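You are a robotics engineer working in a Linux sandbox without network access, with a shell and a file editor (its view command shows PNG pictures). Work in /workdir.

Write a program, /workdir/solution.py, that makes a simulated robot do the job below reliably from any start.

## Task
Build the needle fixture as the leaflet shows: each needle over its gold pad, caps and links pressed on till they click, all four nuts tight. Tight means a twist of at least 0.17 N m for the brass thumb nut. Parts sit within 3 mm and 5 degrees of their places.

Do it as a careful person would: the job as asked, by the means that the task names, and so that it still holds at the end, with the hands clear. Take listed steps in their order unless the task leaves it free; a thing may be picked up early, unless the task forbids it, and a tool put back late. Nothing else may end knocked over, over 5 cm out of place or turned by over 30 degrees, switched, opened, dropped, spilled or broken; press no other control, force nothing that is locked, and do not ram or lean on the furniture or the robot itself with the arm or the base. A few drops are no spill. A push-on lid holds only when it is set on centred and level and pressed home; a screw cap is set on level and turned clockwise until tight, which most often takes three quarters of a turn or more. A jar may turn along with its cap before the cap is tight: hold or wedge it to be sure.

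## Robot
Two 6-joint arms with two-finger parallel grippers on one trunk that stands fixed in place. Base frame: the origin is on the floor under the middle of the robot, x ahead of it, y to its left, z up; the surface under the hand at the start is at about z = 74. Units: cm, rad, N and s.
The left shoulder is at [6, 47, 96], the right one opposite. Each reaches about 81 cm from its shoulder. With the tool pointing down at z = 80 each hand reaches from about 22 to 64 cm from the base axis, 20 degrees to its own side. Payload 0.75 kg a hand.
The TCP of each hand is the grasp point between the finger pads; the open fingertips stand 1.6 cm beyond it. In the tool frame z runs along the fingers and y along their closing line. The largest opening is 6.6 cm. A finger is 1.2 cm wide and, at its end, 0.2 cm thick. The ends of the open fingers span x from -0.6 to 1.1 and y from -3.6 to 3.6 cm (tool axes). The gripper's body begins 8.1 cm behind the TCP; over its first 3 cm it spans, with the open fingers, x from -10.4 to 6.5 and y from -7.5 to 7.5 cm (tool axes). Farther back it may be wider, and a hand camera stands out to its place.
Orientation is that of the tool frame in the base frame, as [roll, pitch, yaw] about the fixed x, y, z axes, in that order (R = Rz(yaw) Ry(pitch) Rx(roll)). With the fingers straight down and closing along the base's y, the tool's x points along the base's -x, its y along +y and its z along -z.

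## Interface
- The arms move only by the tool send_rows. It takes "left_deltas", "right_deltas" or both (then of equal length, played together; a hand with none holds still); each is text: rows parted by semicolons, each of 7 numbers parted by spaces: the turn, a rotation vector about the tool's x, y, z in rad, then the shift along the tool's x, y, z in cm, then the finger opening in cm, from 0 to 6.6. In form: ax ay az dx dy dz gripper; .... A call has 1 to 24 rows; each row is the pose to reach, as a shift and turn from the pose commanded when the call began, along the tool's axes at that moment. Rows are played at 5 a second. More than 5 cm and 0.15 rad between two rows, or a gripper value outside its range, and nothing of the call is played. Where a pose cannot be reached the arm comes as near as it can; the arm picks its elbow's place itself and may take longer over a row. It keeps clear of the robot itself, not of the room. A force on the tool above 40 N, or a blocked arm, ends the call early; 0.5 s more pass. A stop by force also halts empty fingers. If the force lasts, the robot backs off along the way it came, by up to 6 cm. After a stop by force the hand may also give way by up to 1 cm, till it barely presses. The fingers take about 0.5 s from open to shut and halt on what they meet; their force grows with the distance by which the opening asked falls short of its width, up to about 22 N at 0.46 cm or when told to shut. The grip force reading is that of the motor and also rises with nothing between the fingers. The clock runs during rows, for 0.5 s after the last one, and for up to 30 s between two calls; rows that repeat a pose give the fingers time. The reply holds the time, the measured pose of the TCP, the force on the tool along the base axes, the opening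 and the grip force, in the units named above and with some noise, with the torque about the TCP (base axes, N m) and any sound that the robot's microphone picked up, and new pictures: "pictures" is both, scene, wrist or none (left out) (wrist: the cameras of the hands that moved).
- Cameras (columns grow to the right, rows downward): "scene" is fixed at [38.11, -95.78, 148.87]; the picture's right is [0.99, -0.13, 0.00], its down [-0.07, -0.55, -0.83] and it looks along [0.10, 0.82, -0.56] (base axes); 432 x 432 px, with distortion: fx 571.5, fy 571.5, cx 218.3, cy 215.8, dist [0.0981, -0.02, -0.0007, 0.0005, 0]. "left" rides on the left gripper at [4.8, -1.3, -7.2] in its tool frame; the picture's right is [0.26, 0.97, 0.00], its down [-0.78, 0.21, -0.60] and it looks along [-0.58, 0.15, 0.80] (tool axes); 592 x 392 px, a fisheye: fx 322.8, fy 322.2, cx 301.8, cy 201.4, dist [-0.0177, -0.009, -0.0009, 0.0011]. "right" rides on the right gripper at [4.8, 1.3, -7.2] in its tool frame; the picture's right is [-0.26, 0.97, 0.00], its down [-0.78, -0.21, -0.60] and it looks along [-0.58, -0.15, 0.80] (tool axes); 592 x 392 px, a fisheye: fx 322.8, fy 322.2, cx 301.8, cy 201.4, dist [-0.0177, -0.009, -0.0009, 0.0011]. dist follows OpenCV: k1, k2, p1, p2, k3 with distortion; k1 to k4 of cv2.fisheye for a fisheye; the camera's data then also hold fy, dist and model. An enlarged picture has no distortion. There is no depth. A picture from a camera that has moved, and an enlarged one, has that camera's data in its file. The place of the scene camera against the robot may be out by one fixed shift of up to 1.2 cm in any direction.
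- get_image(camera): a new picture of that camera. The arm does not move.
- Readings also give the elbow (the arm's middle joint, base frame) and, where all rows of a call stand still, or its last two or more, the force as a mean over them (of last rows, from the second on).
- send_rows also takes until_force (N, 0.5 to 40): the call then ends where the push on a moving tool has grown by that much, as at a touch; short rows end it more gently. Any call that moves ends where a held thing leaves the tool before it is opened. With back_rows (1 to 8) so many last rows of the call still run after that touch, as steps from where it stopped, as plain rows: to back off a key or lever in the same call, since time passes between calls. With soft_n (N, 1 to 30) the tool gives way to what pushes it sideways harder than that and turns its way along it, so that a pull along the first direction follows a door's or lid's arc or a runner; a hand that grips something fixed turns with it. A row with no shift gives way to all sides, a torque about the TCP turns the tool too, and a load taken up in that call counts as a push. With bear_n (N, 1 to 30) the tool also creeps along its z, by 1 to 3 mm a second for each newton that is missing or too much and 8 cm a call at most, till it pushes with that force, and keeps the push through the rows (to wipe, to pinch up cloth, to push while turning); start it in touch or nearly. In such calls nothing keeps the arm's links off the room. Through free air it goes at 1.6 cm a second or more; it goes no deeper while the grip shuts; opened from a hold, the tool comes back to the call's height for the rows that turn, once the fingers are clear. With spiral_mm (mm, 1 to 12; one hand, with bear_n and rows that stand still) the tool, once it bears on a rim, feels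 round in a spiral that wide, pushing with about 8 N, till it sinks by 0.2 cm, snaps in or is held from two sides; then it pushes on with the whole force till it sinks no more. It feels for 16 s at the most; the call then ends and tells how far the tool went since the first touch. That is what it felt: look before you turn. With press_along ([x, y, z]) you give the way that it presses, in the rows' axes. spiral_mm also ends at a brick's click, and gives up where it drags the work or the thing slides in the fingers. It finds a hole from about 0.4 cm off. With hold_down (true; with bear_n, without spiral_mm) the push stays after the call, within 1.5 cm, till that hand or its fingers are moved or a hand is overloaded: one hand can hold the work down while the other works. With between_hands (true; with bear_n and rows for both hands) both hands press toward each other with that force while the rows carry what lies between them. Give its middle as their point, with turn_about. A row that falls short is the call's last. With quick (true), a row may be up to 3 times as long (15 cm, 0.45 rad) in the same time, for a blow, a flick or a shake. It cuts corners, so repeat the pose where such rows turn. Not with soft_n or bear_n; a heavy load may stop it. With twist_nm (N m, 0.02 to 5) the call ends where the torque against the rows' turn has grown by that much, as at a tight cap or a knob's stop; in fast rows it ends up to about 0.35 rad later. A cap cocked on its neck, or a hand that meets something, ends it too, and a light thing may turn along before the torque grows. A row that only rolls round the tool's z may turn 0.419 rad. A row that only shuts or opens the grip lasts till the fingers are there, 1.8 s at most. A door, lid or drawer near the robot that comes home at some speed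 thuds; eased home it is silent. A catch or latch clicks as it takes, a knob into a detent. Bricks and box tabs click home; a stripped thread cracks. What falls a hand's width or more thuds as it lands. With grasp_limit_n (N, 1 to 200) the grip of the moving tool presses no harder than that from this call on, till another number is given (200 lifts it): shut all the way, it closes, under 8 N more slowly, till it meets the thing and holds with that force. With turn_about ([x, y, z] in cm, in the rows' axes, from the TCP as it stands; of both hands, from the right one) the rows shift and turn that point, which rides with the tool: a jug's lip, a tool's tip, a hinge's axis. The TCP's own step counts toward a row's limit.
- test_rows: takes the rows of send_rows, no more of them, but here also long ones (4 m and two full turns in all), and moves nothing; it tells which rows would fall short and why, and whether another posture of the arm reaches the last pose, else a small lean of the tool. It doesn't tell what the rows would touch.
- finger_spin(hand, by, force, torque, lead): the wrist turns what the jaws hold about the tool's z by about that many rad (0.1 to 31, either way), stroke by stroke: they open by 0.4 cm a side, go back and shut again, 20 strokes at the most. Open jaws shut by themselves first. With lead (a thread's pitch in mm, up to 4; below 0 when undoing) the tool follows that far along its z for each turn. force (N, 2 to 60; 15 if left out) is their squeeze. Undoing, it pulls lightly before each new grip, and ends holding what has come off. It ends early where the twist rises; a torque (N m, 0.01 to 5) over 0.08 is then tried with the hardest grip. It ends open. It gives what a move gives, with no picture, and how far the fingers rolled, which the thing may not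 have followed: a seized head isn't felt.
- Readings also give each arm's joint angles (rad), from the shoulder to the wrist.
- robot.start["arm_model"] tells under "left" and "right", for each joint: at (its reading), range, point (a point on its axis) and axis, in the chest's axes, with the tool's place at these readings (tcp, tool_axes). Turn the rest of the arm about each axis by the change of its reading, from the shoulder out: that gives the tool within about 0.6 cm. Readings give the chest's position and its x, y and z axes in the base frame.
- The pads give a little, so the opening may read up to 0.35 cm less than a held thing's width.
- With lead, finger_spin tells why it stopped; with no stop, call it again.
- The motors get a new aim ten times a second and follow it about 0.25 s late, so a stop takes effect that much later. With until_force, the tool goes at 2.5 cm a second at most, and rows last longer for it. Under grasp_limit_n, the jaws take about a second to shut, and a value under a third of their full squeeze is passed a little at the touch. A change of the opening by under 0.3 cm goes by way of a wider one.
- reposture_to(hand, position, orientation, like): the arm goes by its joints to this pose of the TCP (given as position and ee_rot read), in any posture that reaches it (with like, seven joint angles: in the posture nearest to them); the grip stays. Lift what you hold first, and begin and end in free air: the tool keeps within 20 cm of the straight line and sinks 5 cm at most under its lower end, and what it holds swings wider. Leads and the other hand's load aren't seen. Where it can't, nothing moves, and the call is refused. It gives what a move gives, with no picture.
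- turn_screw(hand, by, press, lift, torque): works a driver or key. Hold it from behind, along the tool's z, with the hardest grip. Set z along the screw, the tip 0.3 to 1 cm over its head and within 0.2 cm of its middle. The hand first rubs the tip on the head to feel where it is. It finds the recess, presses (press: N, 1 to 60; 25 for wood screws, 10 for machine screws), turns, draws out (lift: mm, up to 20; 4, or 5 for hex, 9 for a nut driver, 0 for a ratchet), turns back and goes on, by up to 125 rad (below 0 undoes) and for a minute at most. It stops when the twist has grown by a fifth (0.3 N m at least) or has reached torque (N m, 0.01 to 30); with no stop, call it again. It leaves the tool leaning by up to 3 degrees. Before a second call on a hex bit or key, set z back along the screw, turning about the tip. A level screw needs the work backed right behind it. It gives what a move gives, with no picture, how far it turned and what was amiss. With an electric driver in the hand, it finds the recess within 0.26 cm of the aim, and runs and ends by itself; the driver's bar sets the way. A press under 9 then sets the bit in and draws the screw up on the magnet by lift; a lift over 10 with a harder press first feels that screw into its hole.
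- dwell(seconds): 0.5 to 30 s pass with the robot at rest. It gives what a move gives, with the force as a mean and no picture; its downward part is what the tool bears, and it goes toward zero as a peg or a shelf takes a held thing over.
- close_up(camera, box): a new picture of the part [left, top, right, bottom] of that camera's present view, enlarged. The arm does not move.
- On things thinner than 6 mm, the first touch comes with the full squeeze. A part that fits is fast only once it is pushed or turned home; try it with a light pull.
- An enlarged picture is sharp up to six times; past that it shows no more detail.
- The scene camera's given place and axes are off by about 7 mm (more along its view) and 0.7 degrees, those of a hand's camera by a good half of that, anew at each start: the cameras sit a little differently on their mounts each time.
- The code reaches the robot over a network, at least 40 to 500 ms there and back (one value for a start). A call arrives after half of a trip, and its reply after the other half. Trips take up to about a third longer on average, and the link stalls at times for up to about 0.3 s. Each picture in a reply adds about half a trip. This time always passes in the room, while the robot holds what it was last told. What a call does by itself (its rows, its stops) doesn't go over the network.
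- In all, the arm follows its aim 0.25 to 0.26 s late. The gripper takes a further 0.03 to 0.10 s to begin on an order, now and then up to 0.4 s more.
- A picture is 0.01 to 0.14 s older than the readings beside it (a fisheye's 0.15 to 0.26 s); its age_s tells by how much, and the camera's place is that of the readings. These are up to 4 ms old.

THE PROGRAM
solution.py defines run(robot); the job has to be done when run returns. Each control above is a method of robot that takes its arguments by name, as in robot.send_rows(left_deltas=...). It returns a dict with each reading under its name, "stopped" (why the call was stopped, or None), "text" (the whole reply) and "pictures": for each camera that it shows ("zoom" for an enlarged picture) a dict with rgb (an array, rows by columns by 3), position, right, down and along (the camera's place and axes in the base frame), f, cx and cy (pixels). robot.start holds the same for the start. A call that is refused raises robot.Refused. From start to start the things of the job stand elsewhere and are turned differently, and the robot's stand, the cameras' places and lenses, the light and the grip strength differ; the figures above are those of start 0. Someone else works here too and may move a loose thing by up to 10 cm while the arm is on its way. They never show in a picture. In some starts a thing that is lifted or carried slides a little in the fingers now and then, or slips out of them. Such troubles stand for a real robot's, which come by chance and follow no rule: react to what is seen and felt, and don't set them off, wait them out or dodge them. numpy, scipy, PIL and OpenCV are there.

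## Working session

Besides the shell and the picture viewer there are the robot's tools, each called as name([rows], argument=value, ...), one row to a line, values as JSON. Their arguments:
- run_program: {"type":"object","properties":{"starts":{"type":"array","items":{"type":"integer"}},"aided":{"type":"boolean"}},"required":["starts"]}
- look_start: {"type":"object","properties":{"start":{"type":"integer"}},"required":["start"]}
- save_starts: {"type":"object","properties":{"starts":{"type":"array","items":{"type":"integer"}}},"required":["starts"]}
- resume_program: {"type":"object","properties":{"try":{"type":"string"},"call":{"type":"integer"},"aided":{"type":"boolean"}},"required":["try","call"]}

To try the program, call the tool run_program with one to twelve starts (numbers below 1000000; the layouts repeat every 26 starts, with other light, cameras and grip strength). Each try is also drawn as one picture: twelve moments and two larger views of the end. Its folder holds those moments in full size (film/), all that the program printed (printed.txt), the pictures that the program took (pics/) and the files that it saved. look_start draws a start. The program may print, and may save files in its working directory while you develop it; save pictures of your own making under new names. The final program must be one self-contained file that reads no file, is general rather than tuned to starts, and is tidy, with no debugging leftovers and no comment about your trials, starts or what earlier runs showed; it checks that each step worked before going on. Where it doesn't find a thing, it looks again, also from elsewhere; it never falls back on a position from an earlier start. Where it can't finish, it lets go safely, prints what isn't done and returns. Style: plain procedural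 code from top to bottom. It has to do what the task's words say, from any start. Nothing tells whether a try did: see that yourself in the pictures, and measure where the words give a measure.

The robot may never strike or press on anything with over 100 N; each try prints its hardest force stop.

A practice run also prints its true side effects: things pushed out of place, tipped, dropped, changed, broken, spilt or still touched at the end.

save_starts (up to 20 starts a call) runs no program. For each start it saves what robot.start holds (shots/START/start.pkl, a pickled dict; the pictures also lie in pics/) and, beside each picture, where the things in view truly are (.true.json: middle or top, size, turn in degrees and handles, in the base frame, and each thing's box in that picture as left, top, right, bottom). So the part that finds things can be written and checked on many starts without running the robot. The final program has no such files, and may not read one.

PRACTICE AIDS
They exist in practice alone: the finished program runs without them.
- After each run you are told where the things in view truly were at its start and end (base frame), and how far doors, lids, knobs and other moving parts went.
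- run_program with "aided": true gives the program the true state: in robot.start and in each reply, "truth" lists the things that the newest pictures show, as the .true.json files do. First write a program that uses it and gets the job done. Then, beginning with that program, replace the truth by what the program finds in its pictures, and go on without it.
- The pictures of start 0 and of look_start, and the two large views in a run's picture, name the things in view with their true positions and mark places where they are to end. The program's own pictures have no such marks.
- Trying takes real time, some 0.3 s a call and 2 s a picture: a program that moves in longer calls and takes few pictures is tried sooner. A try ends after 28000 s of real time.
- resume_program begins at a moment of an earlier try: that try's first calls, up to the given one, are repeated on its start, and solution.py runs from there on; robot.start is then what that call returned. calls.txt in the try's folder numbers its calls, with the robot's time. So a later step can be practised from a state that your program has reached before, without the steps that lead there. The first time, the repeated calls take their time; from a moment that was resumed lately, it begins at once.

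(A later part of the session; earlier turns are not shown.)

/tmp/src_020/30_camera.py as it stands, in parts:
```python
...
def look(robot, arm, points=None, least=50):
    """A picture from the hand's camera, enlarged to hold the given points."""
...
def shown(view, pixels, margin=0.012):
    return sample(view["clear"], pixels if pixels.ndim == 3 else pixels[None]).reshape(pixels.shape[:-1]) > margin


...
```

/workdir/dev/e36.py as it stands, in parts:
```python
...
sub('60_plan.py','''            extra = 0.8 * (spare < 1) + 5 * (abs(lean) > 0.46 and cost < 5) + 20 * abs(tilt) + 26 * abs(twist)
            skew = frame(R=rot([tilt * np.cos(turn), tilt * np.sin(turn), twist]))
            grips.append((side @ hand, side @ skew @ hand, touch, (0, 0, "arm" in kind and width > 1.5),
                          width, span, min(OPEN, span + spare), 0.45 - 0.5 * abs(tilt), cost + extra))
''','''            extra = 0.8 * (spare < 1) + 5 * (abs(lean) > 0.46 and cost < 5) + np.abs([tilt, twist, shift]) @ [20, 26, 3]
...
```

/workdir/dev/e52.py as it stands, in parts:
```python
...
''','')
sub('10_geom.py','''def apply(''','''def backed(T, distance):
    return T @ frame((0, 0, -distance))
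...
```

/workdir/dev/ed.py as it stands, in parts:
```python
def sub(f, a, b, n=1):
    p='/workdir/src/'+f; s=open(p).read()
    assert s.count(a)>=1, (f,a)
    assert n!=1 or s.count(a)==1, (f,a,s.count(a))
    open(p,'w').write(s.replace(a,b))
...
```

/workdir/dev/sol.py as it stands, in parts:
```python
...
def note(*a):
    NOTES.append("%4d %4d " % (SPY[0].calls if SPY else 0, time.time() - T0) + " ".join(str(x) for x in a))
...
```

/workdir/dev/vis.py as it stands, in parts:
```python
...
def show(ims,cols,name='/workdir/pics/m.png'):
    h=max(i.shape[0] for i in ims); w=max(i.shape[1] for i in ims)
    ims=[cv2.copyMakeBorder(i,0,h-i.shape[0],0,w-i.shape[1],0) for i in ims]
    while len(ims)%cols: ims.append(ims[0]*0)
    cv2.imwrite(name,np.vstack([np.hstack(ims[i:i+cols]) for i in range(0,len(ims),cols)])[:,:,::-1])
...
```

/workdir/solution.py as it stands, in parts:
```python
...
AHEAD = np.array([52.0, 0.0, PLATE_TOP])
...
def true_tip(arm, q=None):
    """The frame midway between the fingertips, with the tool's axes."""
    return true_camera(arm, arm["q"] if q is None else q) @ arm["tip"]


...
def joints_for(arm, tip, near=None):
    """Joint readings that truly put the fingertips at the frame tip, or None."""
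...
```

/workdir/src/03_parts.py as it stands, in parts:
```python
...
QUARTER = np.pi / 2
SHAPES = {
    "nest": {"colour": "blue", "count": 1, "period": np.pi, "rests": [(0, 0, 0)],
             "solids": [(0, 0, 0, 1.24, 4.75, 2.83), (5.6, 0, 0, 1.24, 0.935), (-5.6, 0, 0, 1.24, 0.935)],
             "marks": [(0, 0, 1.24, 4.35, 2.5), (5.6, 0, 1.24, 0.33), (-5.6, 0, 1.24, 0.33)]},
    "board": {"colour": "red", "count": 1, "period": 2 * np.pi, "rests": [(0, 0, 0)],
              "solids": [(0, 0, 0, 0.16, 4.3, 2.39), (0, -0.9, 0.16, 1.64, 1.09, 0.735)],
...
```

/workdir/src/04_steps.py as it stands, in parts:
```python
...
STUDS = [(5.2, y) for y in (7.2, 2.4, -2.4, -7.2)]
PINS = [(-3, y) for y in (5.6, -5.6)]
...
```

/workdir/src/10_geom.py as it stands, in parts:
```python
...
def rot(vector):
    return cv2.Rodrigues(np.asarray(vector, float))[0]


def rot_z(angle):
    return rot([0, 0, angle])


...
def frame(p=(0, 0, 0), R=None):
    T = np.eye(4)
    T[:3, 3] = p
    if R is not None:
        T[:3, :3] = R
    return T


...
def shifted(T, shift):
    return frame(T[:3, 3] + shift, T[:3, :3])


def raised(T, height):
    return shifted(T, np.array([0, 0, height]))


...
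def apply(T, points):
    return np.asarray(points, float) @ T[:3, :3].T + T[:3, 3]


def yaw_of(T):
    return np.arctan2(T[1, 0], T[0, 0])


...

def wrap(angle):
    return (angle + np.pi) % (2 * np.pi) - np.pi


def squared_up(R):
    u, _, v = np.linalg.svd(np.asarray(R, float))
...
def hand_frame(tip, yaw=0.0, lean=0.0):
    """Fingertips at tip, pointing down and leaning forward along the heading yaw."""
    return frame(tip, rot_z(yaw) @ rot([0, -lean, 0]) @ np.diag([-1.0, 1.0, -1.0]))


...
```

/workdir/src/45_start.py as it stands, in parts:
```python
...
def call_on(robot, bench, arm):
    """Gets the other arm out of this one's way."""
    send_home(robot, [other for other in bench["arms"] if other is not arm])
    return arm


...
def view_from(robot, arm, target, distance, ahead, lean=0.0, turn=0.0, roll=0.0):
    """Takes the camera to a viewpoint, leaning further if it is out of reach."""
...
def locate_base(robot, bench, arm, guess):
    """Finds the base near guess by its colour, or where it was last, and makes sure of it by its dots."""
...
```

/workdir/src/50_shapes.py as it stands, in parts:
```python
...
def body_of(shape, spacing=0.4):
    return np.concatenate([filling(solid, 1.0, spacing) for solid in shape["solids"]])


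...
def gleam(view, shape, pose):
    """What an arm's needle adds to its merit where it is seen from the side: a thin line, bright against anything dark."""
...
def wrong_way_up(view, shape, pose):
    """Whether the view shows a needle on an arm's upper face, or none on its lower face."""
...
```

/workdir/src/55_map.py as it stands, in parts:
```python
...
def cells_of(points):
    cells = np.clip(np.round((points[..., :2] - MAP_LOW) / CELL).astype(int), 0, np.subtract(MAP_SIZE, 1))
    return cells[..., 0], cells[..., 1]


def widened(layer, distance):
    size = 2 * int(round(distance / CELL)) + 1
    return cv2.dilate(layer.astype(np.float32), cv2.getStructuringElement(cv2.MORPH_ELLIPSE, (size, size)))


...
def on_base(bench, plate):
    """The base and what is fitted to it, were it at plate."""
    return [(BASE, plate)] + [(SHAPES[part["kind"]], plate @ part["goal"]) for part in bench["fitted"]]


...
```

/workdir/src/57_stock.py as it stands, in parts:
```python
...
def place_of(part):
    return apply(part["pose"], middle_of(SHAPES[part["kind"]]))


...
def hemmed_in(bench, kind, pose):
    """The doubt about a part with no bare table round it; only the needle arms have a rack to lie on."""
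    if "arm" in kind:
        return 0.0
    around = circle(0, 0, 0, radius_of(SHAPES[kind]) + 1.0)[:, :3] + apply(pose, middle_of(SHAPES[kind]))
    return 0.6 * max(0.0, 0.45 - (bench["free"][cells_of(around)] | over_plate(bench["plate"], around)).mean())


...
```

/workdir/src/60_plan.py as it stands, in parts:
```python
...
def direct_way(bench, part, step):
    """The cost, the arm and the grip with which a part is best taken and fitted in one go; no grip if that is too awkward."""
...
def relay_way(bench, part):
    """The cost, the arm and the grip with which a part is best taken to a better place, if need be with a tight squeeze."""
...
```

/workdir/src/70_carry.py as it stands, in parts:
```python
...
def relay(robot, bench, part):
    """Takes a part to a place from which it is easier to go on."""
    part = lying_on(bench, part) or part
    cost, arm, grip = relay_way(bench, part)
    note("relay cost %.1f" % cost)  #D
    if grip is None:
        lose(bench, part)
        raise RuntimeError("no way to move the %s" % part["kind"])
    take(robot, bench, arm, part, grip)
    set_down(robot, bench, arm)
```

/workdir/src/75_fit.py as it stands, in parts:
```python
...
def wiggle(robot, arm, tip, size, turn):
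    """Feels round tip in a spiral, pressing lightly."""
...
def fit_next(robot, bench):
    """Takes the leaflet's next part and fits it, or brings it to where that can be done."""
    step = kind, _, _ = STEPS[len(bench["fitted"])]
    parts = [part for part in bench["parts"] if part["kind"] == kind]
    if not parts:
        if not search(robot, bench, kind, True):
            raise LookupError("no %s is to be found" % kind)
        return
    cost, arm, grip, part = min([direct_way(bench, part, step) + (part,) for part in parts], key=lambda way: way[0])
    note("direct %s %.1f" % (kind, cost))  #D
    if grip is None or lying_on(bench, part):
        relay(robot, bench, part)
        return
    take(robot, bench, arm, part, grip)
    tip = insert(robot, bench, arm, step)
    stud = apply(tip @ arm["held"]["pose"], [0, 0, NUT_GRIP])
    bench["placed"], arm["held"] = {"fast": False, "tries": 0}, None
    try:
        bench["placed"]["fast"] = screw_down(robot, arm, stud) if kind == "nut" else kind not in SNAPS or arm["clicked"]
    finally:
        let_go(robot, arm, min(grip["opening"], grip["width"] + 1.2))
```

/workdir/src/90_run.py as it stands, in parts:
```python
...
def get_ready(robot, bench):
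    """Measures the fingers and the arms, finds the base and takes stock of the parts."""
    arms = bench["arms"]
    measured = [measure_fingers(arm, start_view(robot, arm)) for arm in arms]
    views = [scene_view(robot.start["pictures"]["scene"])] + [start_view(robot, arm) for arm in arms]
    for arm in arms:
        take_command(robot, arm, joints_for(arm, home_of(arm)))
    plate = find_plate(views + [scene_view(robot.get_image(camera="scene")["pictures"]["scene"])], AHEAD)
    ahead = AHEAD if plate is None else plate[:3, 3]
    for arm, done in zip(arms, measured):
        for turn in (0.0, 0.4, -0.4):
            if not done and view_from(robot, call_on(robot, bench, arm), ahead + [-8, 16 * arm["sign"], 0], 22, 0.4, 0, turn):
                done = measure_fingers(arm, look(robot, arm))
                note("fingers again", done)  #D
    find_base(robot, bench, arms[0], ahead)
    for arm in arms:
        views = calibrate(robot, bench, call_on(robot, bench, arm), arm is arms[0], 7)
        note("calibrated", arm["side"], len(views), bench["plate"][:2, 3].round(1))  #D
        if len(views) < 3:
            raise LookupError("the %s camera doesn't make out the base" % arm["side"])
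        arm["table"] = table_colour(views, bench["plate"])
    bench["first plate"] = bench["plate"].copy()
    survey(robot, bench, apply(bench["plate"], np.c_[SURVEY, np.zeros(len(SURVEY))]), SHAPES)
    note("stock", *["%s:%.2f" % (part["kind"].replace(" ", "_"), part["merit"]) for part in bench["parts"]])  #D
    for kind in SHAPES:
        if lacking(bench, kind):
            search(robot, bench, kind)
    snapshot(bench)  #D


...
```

```bash
cd /workdir; grep -n "wrap(" dev/*.py | grep -v "^dev/sol.py" | head -3; awk 'length>120 && !/#D$/ {print FILENAME":"FNR": "$0}' src/*.py | sed 's/^src\///'
```

```text
dev/e12.py:54:    turn = min(turns, key=lambda t: abs(wrap(yaw_of(tip_at(0, t)) + np.pi - hd)))
dev/t2.py:14:                s+='off%.0f t%d '%(np.degrees(wrap(np.radians(t['yaw']-90)-np.arctan2(*(c-sh)[::-1]))),t['tilt'])
dev/x1.py:54:    turn = min(turns, key=lambda t: abs(wrap(yaw_of(tip_at(0, t)) + np.pi - hd)))
03_parts.py:16:                "solids": [(0, 0, 0.07, 2.33, 0.79), (0, 0, 0, 2.4, 0.72)], "marks": [(0, 0, 2.4, 0.37), (0, 0, 0, 0.37)]},
03_parts.py:23:         "colour": COLOUR, "count": 1, "period": np.pi, "rests": [(0, 0, 0), (QUARTER, 0, 0), (np.pi, 0, 0), (0, QUARTER, 0)],
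04_steps.py:7: BASE = {"solids": [(0, 0, -1.1, 0, *PLATE_HALF)] + [(*at, 0, 4.0, 0.3) for at in STUDS] + [(*at, 0, 2.2, 0.3) for at in PINS]
30_camera.py:95:     cut = {"frame": frame(eye, np.c_[np.cross(down, along), down, along]), "f": scale * distance, "cx": half, "cy": half}
40_calibrate.py:35:             agree = tree.query_ball_point(tree.data[tree.query_ball_point(tree.data, 0.13, return_length=True).argmax()], 0.16)
45_start.py:44:     """Joint angles that take the fingertips from q to carrying height: straight up, or from the shoulder at full stretch."""
50_shapes.py:30:     edges = [line((*post, bottom), (*post, top), 0.15 / side_on, 0.1) for post in posts if (top - bottom) * side_on > 0.3]
50_shapes.py:98:     moved = np.concatenate([lengthwise(pose, edges) + np.r_[way * 0.4 * np.ptp(ends) * axis, 0, 0, 0] for way in (-1, 1)])
50_shapes.py:267:             step = np.linalg.lstsq(np.r_[rows * weight[:, None], np.eye(len(root))], np.r_[gaps * weight, -off], rcond=None)[0]
50_shapes.py:289:     """What an arm's needle adds to its merit where it is seen from the side: a thin line, bright against anything dark."""
50_shapes.py:315:             merit += (0.4 * min(0.15, bar / max(1, shown(cut, pixels, 0.008).sum()) - 0.6) + gleam(cut, shape, pose)) / len(cuts)
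55_map.py:38:     bare = (np.ptp(level, axis=2) < 0.1) & (np.abs(level[..., 1] + 0.05) < 0.42) & (slope < 0.35) & (view["clear"] > 0.015)
55_map.py:93:     layers = np.dstack([layer, widened(layer, 0.5), widened(layer, 1.2), cv2.GaussianBlur(widened(clutter, 0.5), (0, 0), 2)])
57_stock.py:88:     return {"kind": kind, "pose": pose, "merit": 0.68 * max(merits) + 0.32 * min(merits) - doubt, "weakest": min(merits)}
57_stock.py:95:     return {"kind": kind, "pose": pose, "merit": np.mean(merits) - hemmed_in(bench, kind, pose) - 0.04, "weakest": min(merits)}
57_stock.py:103:     tries = sum(kind == find["kind"] and np.linalg.norm(place_of(find) - place) < near for kind, place in bench["tried"])
57_stock.py:147:     """Adds the parts of a kind that the views show, the likeliest rest first; gives what is still in doubt after a closer look."""
57_stock.py:169:     """Looks down on each target, maps the table there and looks for what is lacking of these kinds; gives the doubts."""
57_stock.py:186:     """Looks for a part where it was last seen, round there and all over the table; if it is needed, a faint one will do."""
60_plan.py:16:             approach = side @ frame(R=rot([tilt * np.cos(turn), tilt * np.sin(turn), twist])) @ hand @ frame((0, shift, 0))
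60_plan.py:19:     return np.array(grips, dtype=[("frame", float, (4, 4)), ("approach", float, (4, 4)), ("touch", float, 3), ("swivel", float, 3)]
60_plan.py:34:     """Points on the fingers and then on the body, and how each moves along y with the width held and with the opening."""
60_plan.py:40:     return (np.r_[finger, finger * [1, -1, 1], HAND_BODY], np.r_[0.5 - outer, outer - 0.5, still], np.r_[outer, -outer, still])
60_plan.py:49:     """How awkward each of some fingertip frames is: leaning, near the joints' stops or near things; inf if it won't do."""
60_plan.py:86:     """The cost of gripping a part at each pose with each grip, coming from along the fingers, and the fingertips' frames."""
60_plan.py:125:     """The cost, the arm and the grip with which a part is best taken and fitted in one go; no grip if that is too awkward."""
60_plan.py:137:     """Random poses in which a part could be let go, those in which it then ends, and how cramped or near the edge each is."""
60_plan.py:150:     rows, columns = cells_of(apply(end, body_of(shape, 1.2)) @ places[:, :3, :3].transpose(0, 2, 1) + places[:, None, :3, 3])
60_plan.py:244:     """The cost, the arm and the grip with which a part is best taken to a better place, if need be with a tight squeeze."""
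70_carry.py:78:     if merit < np.clip(part.get("weakest", 1.0) - 0.7 - 0.6 * planned[2, 2], 0.3, 0.48) or ("arm" in kind and wrong_way_up(view, shape, pose)):
70_carry.py:102:     """Measures where the held part sits in the fingers, and whether it has slid; gives the share of its edges that show."""
75_fit.py:49:         path.append(joints_for(arm, frame(tip[:3, 3] + shift, rot_z(turn * np.sin(3 * np.pi * t)) @ tip[:3, :3]), arm["q"]))
75_fit.py:58:         wiggle(robot, arm, raised(shifted(tip, offset), height), 0.3, 0.035 * (SHAPES[arm["held"]["kind"]]["period"] > 0))
75_fit.py:135:     """Turns the wrist back, brings its axis over a stud and the fingertips level with point, and shuts them on the nut."""
75_fit.py:139:     tip = hand_frame(point, yaw_of(true_tip(arm)) + np.pi) @ frame(wrist[:3, 2] * wrist[2, 3] / wrist[2, 2] - wrist[:3, 3])
80_drag.py:16:     return np.min([np.linalg.norm(places - arm["points"][1, :2], axis=1) - arm["reach"] for arm in bench["arms"]], axis=0).max()
80_drag.py:50:     fitted = on_base(dict(bench, fitted=[part for part in bench["fitted"] if part["goal"] is not handle]), bench["plate"])[1:]
80_drag.py:96:     if not any(locate_base(robot, bench, arm, place) for place in (guess, AHEAD, AHEAD - [0, 16, 0], AHEAD + [0, 16, 0])):
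90_run.py:16:             if not done and view_from(robot, call_on(robot, bench, arm), ahead + [-8, 16 * arm["sign"], 0], 22, 0.4, 0, turn):
```

```bash
cd /workdir/dev; cat > e53.py <<'E'
from ed import *
sub('10_geom.py','''def wrap(angle):
    return (angle + np.pi) % (2 * np.pi) - np.pi


''','')
sub('03_parts.py','''(0, 0, 0, 2.4, 0.72)], "marks"''','''(0, 0, 0, 2.4, 0.72)],
               "marks"''')
sub('03_parts.py','''"period": np.pi, "rests": [(0, 0, 0), (QUARTER, 0, 0), (np.pi''','''"period": np.pi,
        "rests": [(0, 0, 0), (QUARTER, 0, 0), (np.pi''')
sub('04_steps.py','''for at in STUDS] + [(*at, 0, 2.2, 0.3) for at in PINS]
        + [(*at, 0, 1.15''','''for at in STUDS]
        + [(*at, 0, 2.2, 0.3) for at in PINS] + [(*at, 0, 1.15''')
sub('30_camera.py','''along]), "f": scale * distance, "cx": half, "cy": half}''','''along]),
           "f": scale * distance, "cx": half, "cy": half}''')
sub('40_calibrate.py','''            agree = tree.query_ball_point(tree.data[tree.query_ball_point(tree.data, 0.13, return_length=True).argmax()], 0.16)
''','''            commonest = tree.data[tree.query_ball_point(tree.data, 0.13, return_length=True).argmax()]
            agree = tree.query_ball_point(commonest, 0.16)
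''')
sub('45_start.py','''Joint angles that take the fingertips from q to carrying height: straight up, or from the shoulder at full stretch.''','''Joint angles that take the fingertips to carrying height: straight up, or from the shoulder at full stretch.''')
sub('50_shapes.py','''0.15 / side_on, 0.1) for post in posts if''','''0.15 / side_on, 0.1)
             for post in posts if''')
sub('50_shapes.py','''axis, 0, 0, 0] for way in (-1, 1)])''','''axis, 0, 0, 0]
                            for way in (-1, 1)])''')
sub('50_shapes.py','''np.eye(len(root))], np.r_[gaps * weight, -off], rcond=None)[0]''','''np.eye(len(root))],
                                   np.r_[gaps * weight, -off], rcond=None)[0]''')
sub('50_shapes.py','''What an arm's needle adds to its merit where it is seen from the side: a thin line, bright against anything dark.''','''What an arm's needle, seen from the side, adds to its merit: a thin line, bright against anything dark.''')
sub('50_shapes.py','''            merit += (0.4 * min(0.15, bar / max(1, shown(cut, pixels, 0.008).sum()) - 0.6) + gleam(cut, shape, pose)) / len(cuts)
''','''            bar /= max(1, shown(cut, pixels, 0.008).sum())
            merit += (0.4 * min(0.15, bar - 0.6) + gleam(cut, shape, pose)) / len(cuts)
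''')
sub('55_map.py''','''    bare = (np.ptp(level, axis=2) < 0.1) & (np.abs(level[..., 1] + 0.05) < 0.42) & (slope < 0.35) & (view["clear"] > 0.015)
''','''    bare = (np.ptp(level, axis=2) < 0.1) & (np.abs(level[..., 1] + 0.05) < 0.42) & (slope < 0.35)
    bare &= view["clear"] > 0.015
''')
sub('55_map.py','''widened(layer, 1.2), cv2.GaussianBlur(''','''widened(layer, 1.2),
                        cv2.GaussianBlur(''')
sub('57_stock.py','''    return {"kind": kind, "pose": pose, "merit": 0.68 * max(merits) + 0.32 * min(merits) - doubt, "weakest": min(merits)}
''','''    merit = 0.68 * max(merits) + 0.32 * min(merits) - doubt
    return {"kind": kind, "pose": pose, "merit": merit, "weakest": min(merits)}
''')
sub('57_stock.py','''    return {"kind": kind, "pose": pose, "merit": np.mean(merits) - hemmed_in(bench, kind, pose) - 0.04, "weakest": min(merits)}
''','''    merit = np.mean(merits) - hemmed_in(bench, kind, pose) - 0.04
    return {"kind": kind, "pose": pose, "merit": merit, "weakest": min(merits)}
''')
sub('57_stock.py','''    tries = sum(kind == find["kind"] and np.linalg.norm(place_of(find) - place) < near for kind, place in bench["tried"])
''','''    tries = sum(np.linalg.norm(place_of(find) - place) < near for kind, place in bench["tried"] if kind == find["kind"])
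''')
sub('57_stock.py','''Adds the parts of a kind that the views show, the likeliest rest first; gives what is still in doubt after a closer look.''','''Adds the parts of a kind that the views show, the likeliest rest first; gives what stays in doubt.''')
sub('57_stock.py','''Looks down on each target, maps the table there and looks for what is lacking of these kinds; gives the doubts.''','''Maps the table round each target and looks there for what is lacking of these kinds; gives the doubts.''')
sub('57_stock.py','''Looks for a part where it was last seen, round there and all over the table; if it is needed, a faint one will do.''','''Looks for a part where it was last seen, round there and everywhere; if it is needed, a faint one will do.''')
sub('60_plan.py','''            approach = side @ frame(R=rot([tilt * np.cos(turn), tilt * np.sin(turn), twist])) @ hand @ frame((0, shift, 0))
''','''            skew = frame(R=rot([tilt * np.cos(turn), tilt * np.sin(turn), twist]))
            approach = side @ skew @ hand @ frame((0, shift, 0))
''')
sub('60_plan.py','''    return np.array(grips, dtype=[("frame", float, (4, 4)), ("approach", float, (4, 4)), ("touch", float, 3), ("swivel", float, 3)]
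                    + [(name, float) for name in ("width", "span", "opening", "give", "cost")])
''','''    fields = [("frame", float, (4, 4)), ("approach", float, (4, 4)), ("touch", float, 3), ("swivel", float, 3)]
    return np.array(grips, dtype=fields + [(name, float) for name in ("width", "span", "opening", "give", "cost")])
''')
sub('60_plan.py','''Points on the fingers and then on the body, and how each moves along y with the width held and with the opening.''','''Points on the fingers, then on the body, and how each moves along y with the width held and the opening.''')
sub('60_plan.py','''HAND_BODY], np.r_[0.5 - outer, outer - 0.5, still], np.r_[outer''','''HAND_BODY],
            np.r_[0.5 - outer, outer - 0.5, still], np.r_[outer''')
sub('60_plan.py','''How awkward each of some fingertip frames is: leaning, near the joints' stops or near things; inf if it won't do.''','''How awkward each fingertip frame is: leaning, near the joints' stops or near things; inf if it won't do.''')
sub('60_plan.py','''The cost of gripping a part at each pose with each grip, coming from along the fingers, and the fingertips' frames.''','''The cost of coming along the fingers to a part at each pose with each grip, and the fingertips' frames.''')
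sub('60_plan.py','''The cost, the arm and the grip with which a part is best taken and fitted in one go; no grip if that is too awkward.''','''The cost, arm and grip with which a part is best taken and fitted in one go; no grip if that is too awkward.''')
sub('60_plan.py','''Random poses in which a part could be let go, those in which it then ends, and how cramped or near the edge each is.''','''Random poses in which to let go of a part, those in which it ends, and how cramped or near the edge each is.''')
sub('60_plan.py','''    rows, columns = cells_of(apply(end, body_of(shape, 1.2)) @ places[:, :3, :3].transpose(0, 2, 1) + places[:, None, :3, 3])
''','''    body = apply(end, body_of(shape, 1.2))
    rows, columns = cells_of(body @ places[:, :3, :3].transpose(0, 2, 1) + places[:, None, :3, 3])
''')
sub('60_plan.py','''The cost, the arm and the grip with which a part is best taken to a better place, if need be with a tight squeeze.''','''The cost, arm and grip with which a part is best taken to a better place, if need be with a tight squeeze.''')
sub('70_carry.py','''    if merit < np.clip(part.get("weakest", 1.0) - 0.7 - 0.6 * planned[2, 2], 0.3, 0.48) or ("arm" in kind and wrong_way_up(view, shape, pose)):
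''','''    least = np.clip(part.get("weakest", 1.0) - 0.7 - 0.6 * planned[2, 2], 0.3, 0.48)
    if merit < least or ("arm" in kind and wrong_way_up(view, shape, pose)):
''')
sub('70_carry.py','''Measures where the held part sits in the fingers, and whether it has slid; gives the share of its edges that show.''','''Measures where the held part sits in the fingers, as it may have slid; gives the share of its edges seen.''')
sub('70_carry.py','''    cost, arm, grip = relay_way(bench, part)
    note("relay cost %.1f" % cost)  #D
''','''    _, arm, grip = relay_way(bench, part)
    note("relay cost %.1f" % _)  #D
''')
sub('75_fit.py','''        path.append(joints_for(arm, frame(tip[:3, 3] + shift, rot_z(turn * np.sin(3 * np.pi * t)) @ tip[:3, :3]), arm["q"]))
''','''        pose = frame(tip[:3, 3] + shift, rot_z(turn * np.sin(3 * np.pi * t)) @ tip[:3, :3])
        path.append(joints_for(arm, pose, arm["q"]))
''')
sub('75_fit.py','''        wiggle(robot, arm, raised(shifted(tip, offset), height), 0.3, 0.035 * (SHAPES[arm["held"]["kind"]]["period"] > 0))
''','''        turn = 0.035 if SHAPES[arm["held"]["kind"]]["period"] else 0.0
        wiggle(robot, arm, raised(shifted(tip, offset), height), 0.3, turn)
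''')
sub('75_fit.py','''Turns the wrist back, brings its axis over a stud and the fingertips level with point, and shuts them on the nut.''','''Turns the wrist back, brings its axis over a stud and the fingertips to point, and shuts them on the nut.''')
sub('75_fit.py','''    tip = hand_frame(point, yaw_of(true_tip(arm)) + np.pi) @ frame(wrist[:3, 2] * wrist[2, 3] / wrist[2, 2] - wrist[:3, 3])
''','''    off_axis = wrist[:3, 2] * wrist[2, 3] / wrist[2, 2] - wrist[:3, 3]
    tip = hand_frame(point, yaw_of(true_tip(arm)) + np.pi) @ frame(off_axis)
''')
sub('75_fit.py','''    cost, arm, grip, part = min([direct_way(bench, part, step) + (part,) for part in parts], key=lambda way: way[0])
    note("direct %s %.1f" % (kind, cost))  #D
''','''    _, arm, grip, part = min([direct_way(bench, part, step) + (part,) for part in parts], key=lambda way: way[0])
    note("direct %s %.1f" % (kind, _))  #D
''')
sub('80_drag.py','''    return np.min([np.linalg.norm(places - arm["points"][1, :2], axis=1) - arm["reach"] for arm in bench["arms"]], axis=0).max()
''','''    beyond = [np.linalg.norm(places - arm["points"][1, :2], axis=1) - arm["reach"] for arm in bench["arms"]]
    return np.min(beyond, axis=0).max()
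''')
sub('80_drag.py','''    fitted = on_base(dict(bench, fitted=[part for part in bench["fitted"] if part["goal"] is not handle]), bench["plate"])[1:]
''','''    others = [part for part in bench["fitted"] if part["goal"] is not handle]
    fitted = on_base(dict(bench, fitted=others), bench["plate"])[1:]
''')
sub('80_drag.py','''    if not any(locate_base(robot, bench, arm, place) for place in (guess, AHEAD, AHEAD - [0, 16, 0], AHEAD + [0, 16, 0])):
''','''    places = guess, AHEAD, AHEAD - [0, 16, 0], AHEAD + [0, 16, 0]
    if not any(locate_base(robot, bench, arm, place) for place in places):
''')
sub('90_run.py','''        for turn in (0.0, 0.4, -0.4):
            if not done and view_from(robot, call_on(robot, bench, arm), ahead + [-8, 16 * arm["sign"], 0], 22, 0.4, 0, turn):
''','''        backdrop = ahead + [-8, 16 * arm["sign"], 0]
        for turn in (0.0, 0.4, -0.4):
            if not done and view_from(robot, call_on(robot, bench, arm), backdrop, 22, 0.4, 0, turn):
''')
E
python3 e53.py && cd .. && dev/build.sh final && python3 dev/lint.py; awk 'length>120' solution.py; dev/build.sh; cd dev; (timeout 280 python3 mock.py 5 2>&1 | tail -4) & (timeout 280 python3 mock.py 12 2>&1 | tail -4); wait
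```

```text
2544 solution.py
undefined set()
[' link', 'arm_model', 'chest position', 'axis', 'tcp', 'tool_axes', 'point', 'down', 'along', 'position', '_position', '_ee_rot', '_joint angles', '_grip_width', 'snap', 'click', ' ', '_deltas', 'none', 'fisheye', 'zoom', 'ij', 'r', 'target', 'the fingers were stopped', 'torque', 'the base is not to be found', 'force']
2676 solution.py
  File "/workdir/dev/mock.py", line 72, in <module>
    mock_run(pickle.load(open('/workdir/runs/023_start%s/log.pkl'%run,'rb'))['snap']['ready'])
                         ~~~~^^^^^^^^^^^^^^^^^^^^^^^^^^^^^^^^^^^^^^^^^^^^^^
FileNotFoundError: [Errno 2] No such file or directory: '/workdir/runs/023_start5/log.pkl'
  File "/workdir/dev/mock.py", line 72, in <module>
    mock_run(pickle.load(open('/workdir/runs/023_start%s/log.pkl'%run,'rb'))['snap']['ready'])
                         ~~~~^^^^^^^^^^^^^^^^^^^^^^^^^^^^^^^^^^^^^^^^^^^^^^
FileNotFoundError: [Errno 2] No such file or directory: '/workdir/runs/023_start12/log.pkl'
```

```bash
cd /workdir/dev; ls ../runs | grep ^023; a=($(ls ../runs | grep ^023 | sed 's/023_start//')); (timeout 400 python3 mock.py ${a[1]} 2>&1 | tail -4) & (timeout 400 python3 mock.py ${a[4]} 2>&1 | tail -4); wait; cat hook.py | head -80; df -h /workdir | tail -1
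```

```text
023_start15
023_start16
023_start17
023_start2
023_start4
023_start7
023_start8
023_start9
== 4
   search red link
fitted 18 sim time 1522 calls 619
cpu 150
== 16
   search nest
fitted 18 sim time 1520 calls 613
cpu 153


import resource, pickle, time, traceback, copy
np.set_printoptions(precision=2, suppress=True, linewidth=250)
LOG = []
TAG = [""]
TIMES = {}
NOTES = []
BENCH = []
SPY = []
SNAP = {}
T0 = time.time()
class Spy:
    def __init__(self, robot):
        self._r = robot; self.start = robot.start; self.Refused = robot.Refused; self.last = robot.start; self.calls = 0
    def __getattr__(self, name):
        f = getattr(self._r, name)
        def g(**k):
            if time.time() - T0 > LIMIT[0]: raise TimeoutError("time")
            t = time.time(); r = f(**k); self.last = r; self.calls += 1
            e = TIMES.setdefault(name, [0, 0.0]); e[0] += 1; e[1] += time.time() - t
            for l in r["text"].split("\n"):
                if l.startswith("heard"): note("   ", l)
            return r
        return g
LIMIT = [7000]
def note(*a):
    NOTES.append("%4d %4d " % (SPY[0].calls if SPY else 0, time.time() - T0) + " ".join(str(x) for x in a))
SENT = []
_send = send
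def send(robot, arm, steps, grips, **o):
    aim = arm["aim"] @ step_frame(np.array(steps[-1], float)); r = _send(robot, arm, steps, grips, **o); s = arm["side"]
    SENT.append(dict(call=robot.calls, side=s, tag=TAG[0], q=arm["q"], cmd=read_joints(arm, aim, arm["q"]), tip=true_tip(arm), w=arm["width"], stopped=r,
                     F=np.r_[arm["reply"][s + "_contact_force"], arm["reply"][s + "_moment"]]))
    return r
_print = print
def print(*a):
    if not str(a[0]).startswith("Trying"): _print(*[str(x)[:200] for x in a])
_look = look
def look(robot, arm, *a, **k):
    view = _look(robot, arm, *a, **k)
    rec = {x: y for x, y in view.items() if x not in ("smooth", "rgb", "clear")}
    rec.update(jpg=cv2.imencode(".jpg", view["rgb"][:, :, ::-1], [cv2.IMWRITE_JPEG_QUALITY, 93])[1], side=arm["side"], tag=TAG[0], n=len(LOG),
               truth=robot.last.get("truth"), call=robot.calls, held=copy.deepcopy(arm["held"]), plate=np.array(np.eye(4) if BENCH[0]["plate"] is None else BENCH[0]["plate"]))
    view["n"] = len(LOG)
    LOG.append(rec)
    return view
_look_down = look_down
def look_down(robot, arm, target, turn=0.0):
    view = _look_down(robot, arm, target, turn)
    if view is not None: LOG[-1]["target"] = target
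    return view
NAME={'board nest':'nest','red test board':'board','steel pillar':'pillar','white retaining cap':'cap','brass thumb nut':'nut'}
def kind_of(n): return NAME.get(n,n.replace('needle ','').replace('supply ',''))
def truth_of(robot, kind):
    th = robot.last.get("truth") or []
    b = [t for t in th if t["name"] == "fixture base"]
    if not b: return ""
    P = inv(flat_frame(b[0]["centre"][0], b[0]["centre"][1], 75.1, np.radians(b[0]["yaw"] + 90)))
    out = [apply(P, t["centre"]).round(2) for t in th if kind_of(t["name"]) == kind]
    return "truth " + " ".join(str(c) for c in out if abs(c[0]) < 9 and abs(c[1]) < 11)
def st(arm):
    r = arm["reply"]; s = arm["side"]
    return "w %.2f F %s Mz %.2f %s" % (arm["width"], np.array(r[s + "_contact_force"]).round(0), r[s + "_moment"][2], (r["stopped"] or "")[:60])
def plain(bench):
    return copy.deepcopy(dict(bench, arms=[{k: v for k, v in a.items() if k != "reply"} for a in bench["arms"]]))
import zlib
def checkpoint(bench):
    if SPY: SNAP[SPY[0].calls] = zlib.compress(pickle.dumps(plain(bench)), 3)
def snapshot(bench):
    SNAP["ready"] = plain(bench)
_run = run
def run(robot):
    robot = Spy(robot); SPY.append(robot)
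    try:
        _run(robot)
    except Exception:
        note("CRASH", traceback.format_exc()); print("CRASH", traceback.format_exc()[-400:])
    print("troubles", sum("TROUBLE" in n for n in NOTES), "cpu", round(time.process_time()), "wall", round(time.time() - T0), "MB", resource.getrusage(0).ru_maxrss // 1024)
    open("notes.txt", "w").write("\n".join(NOTES) + "\n")
/dev/vda        252G   11G   71G  13% /
```

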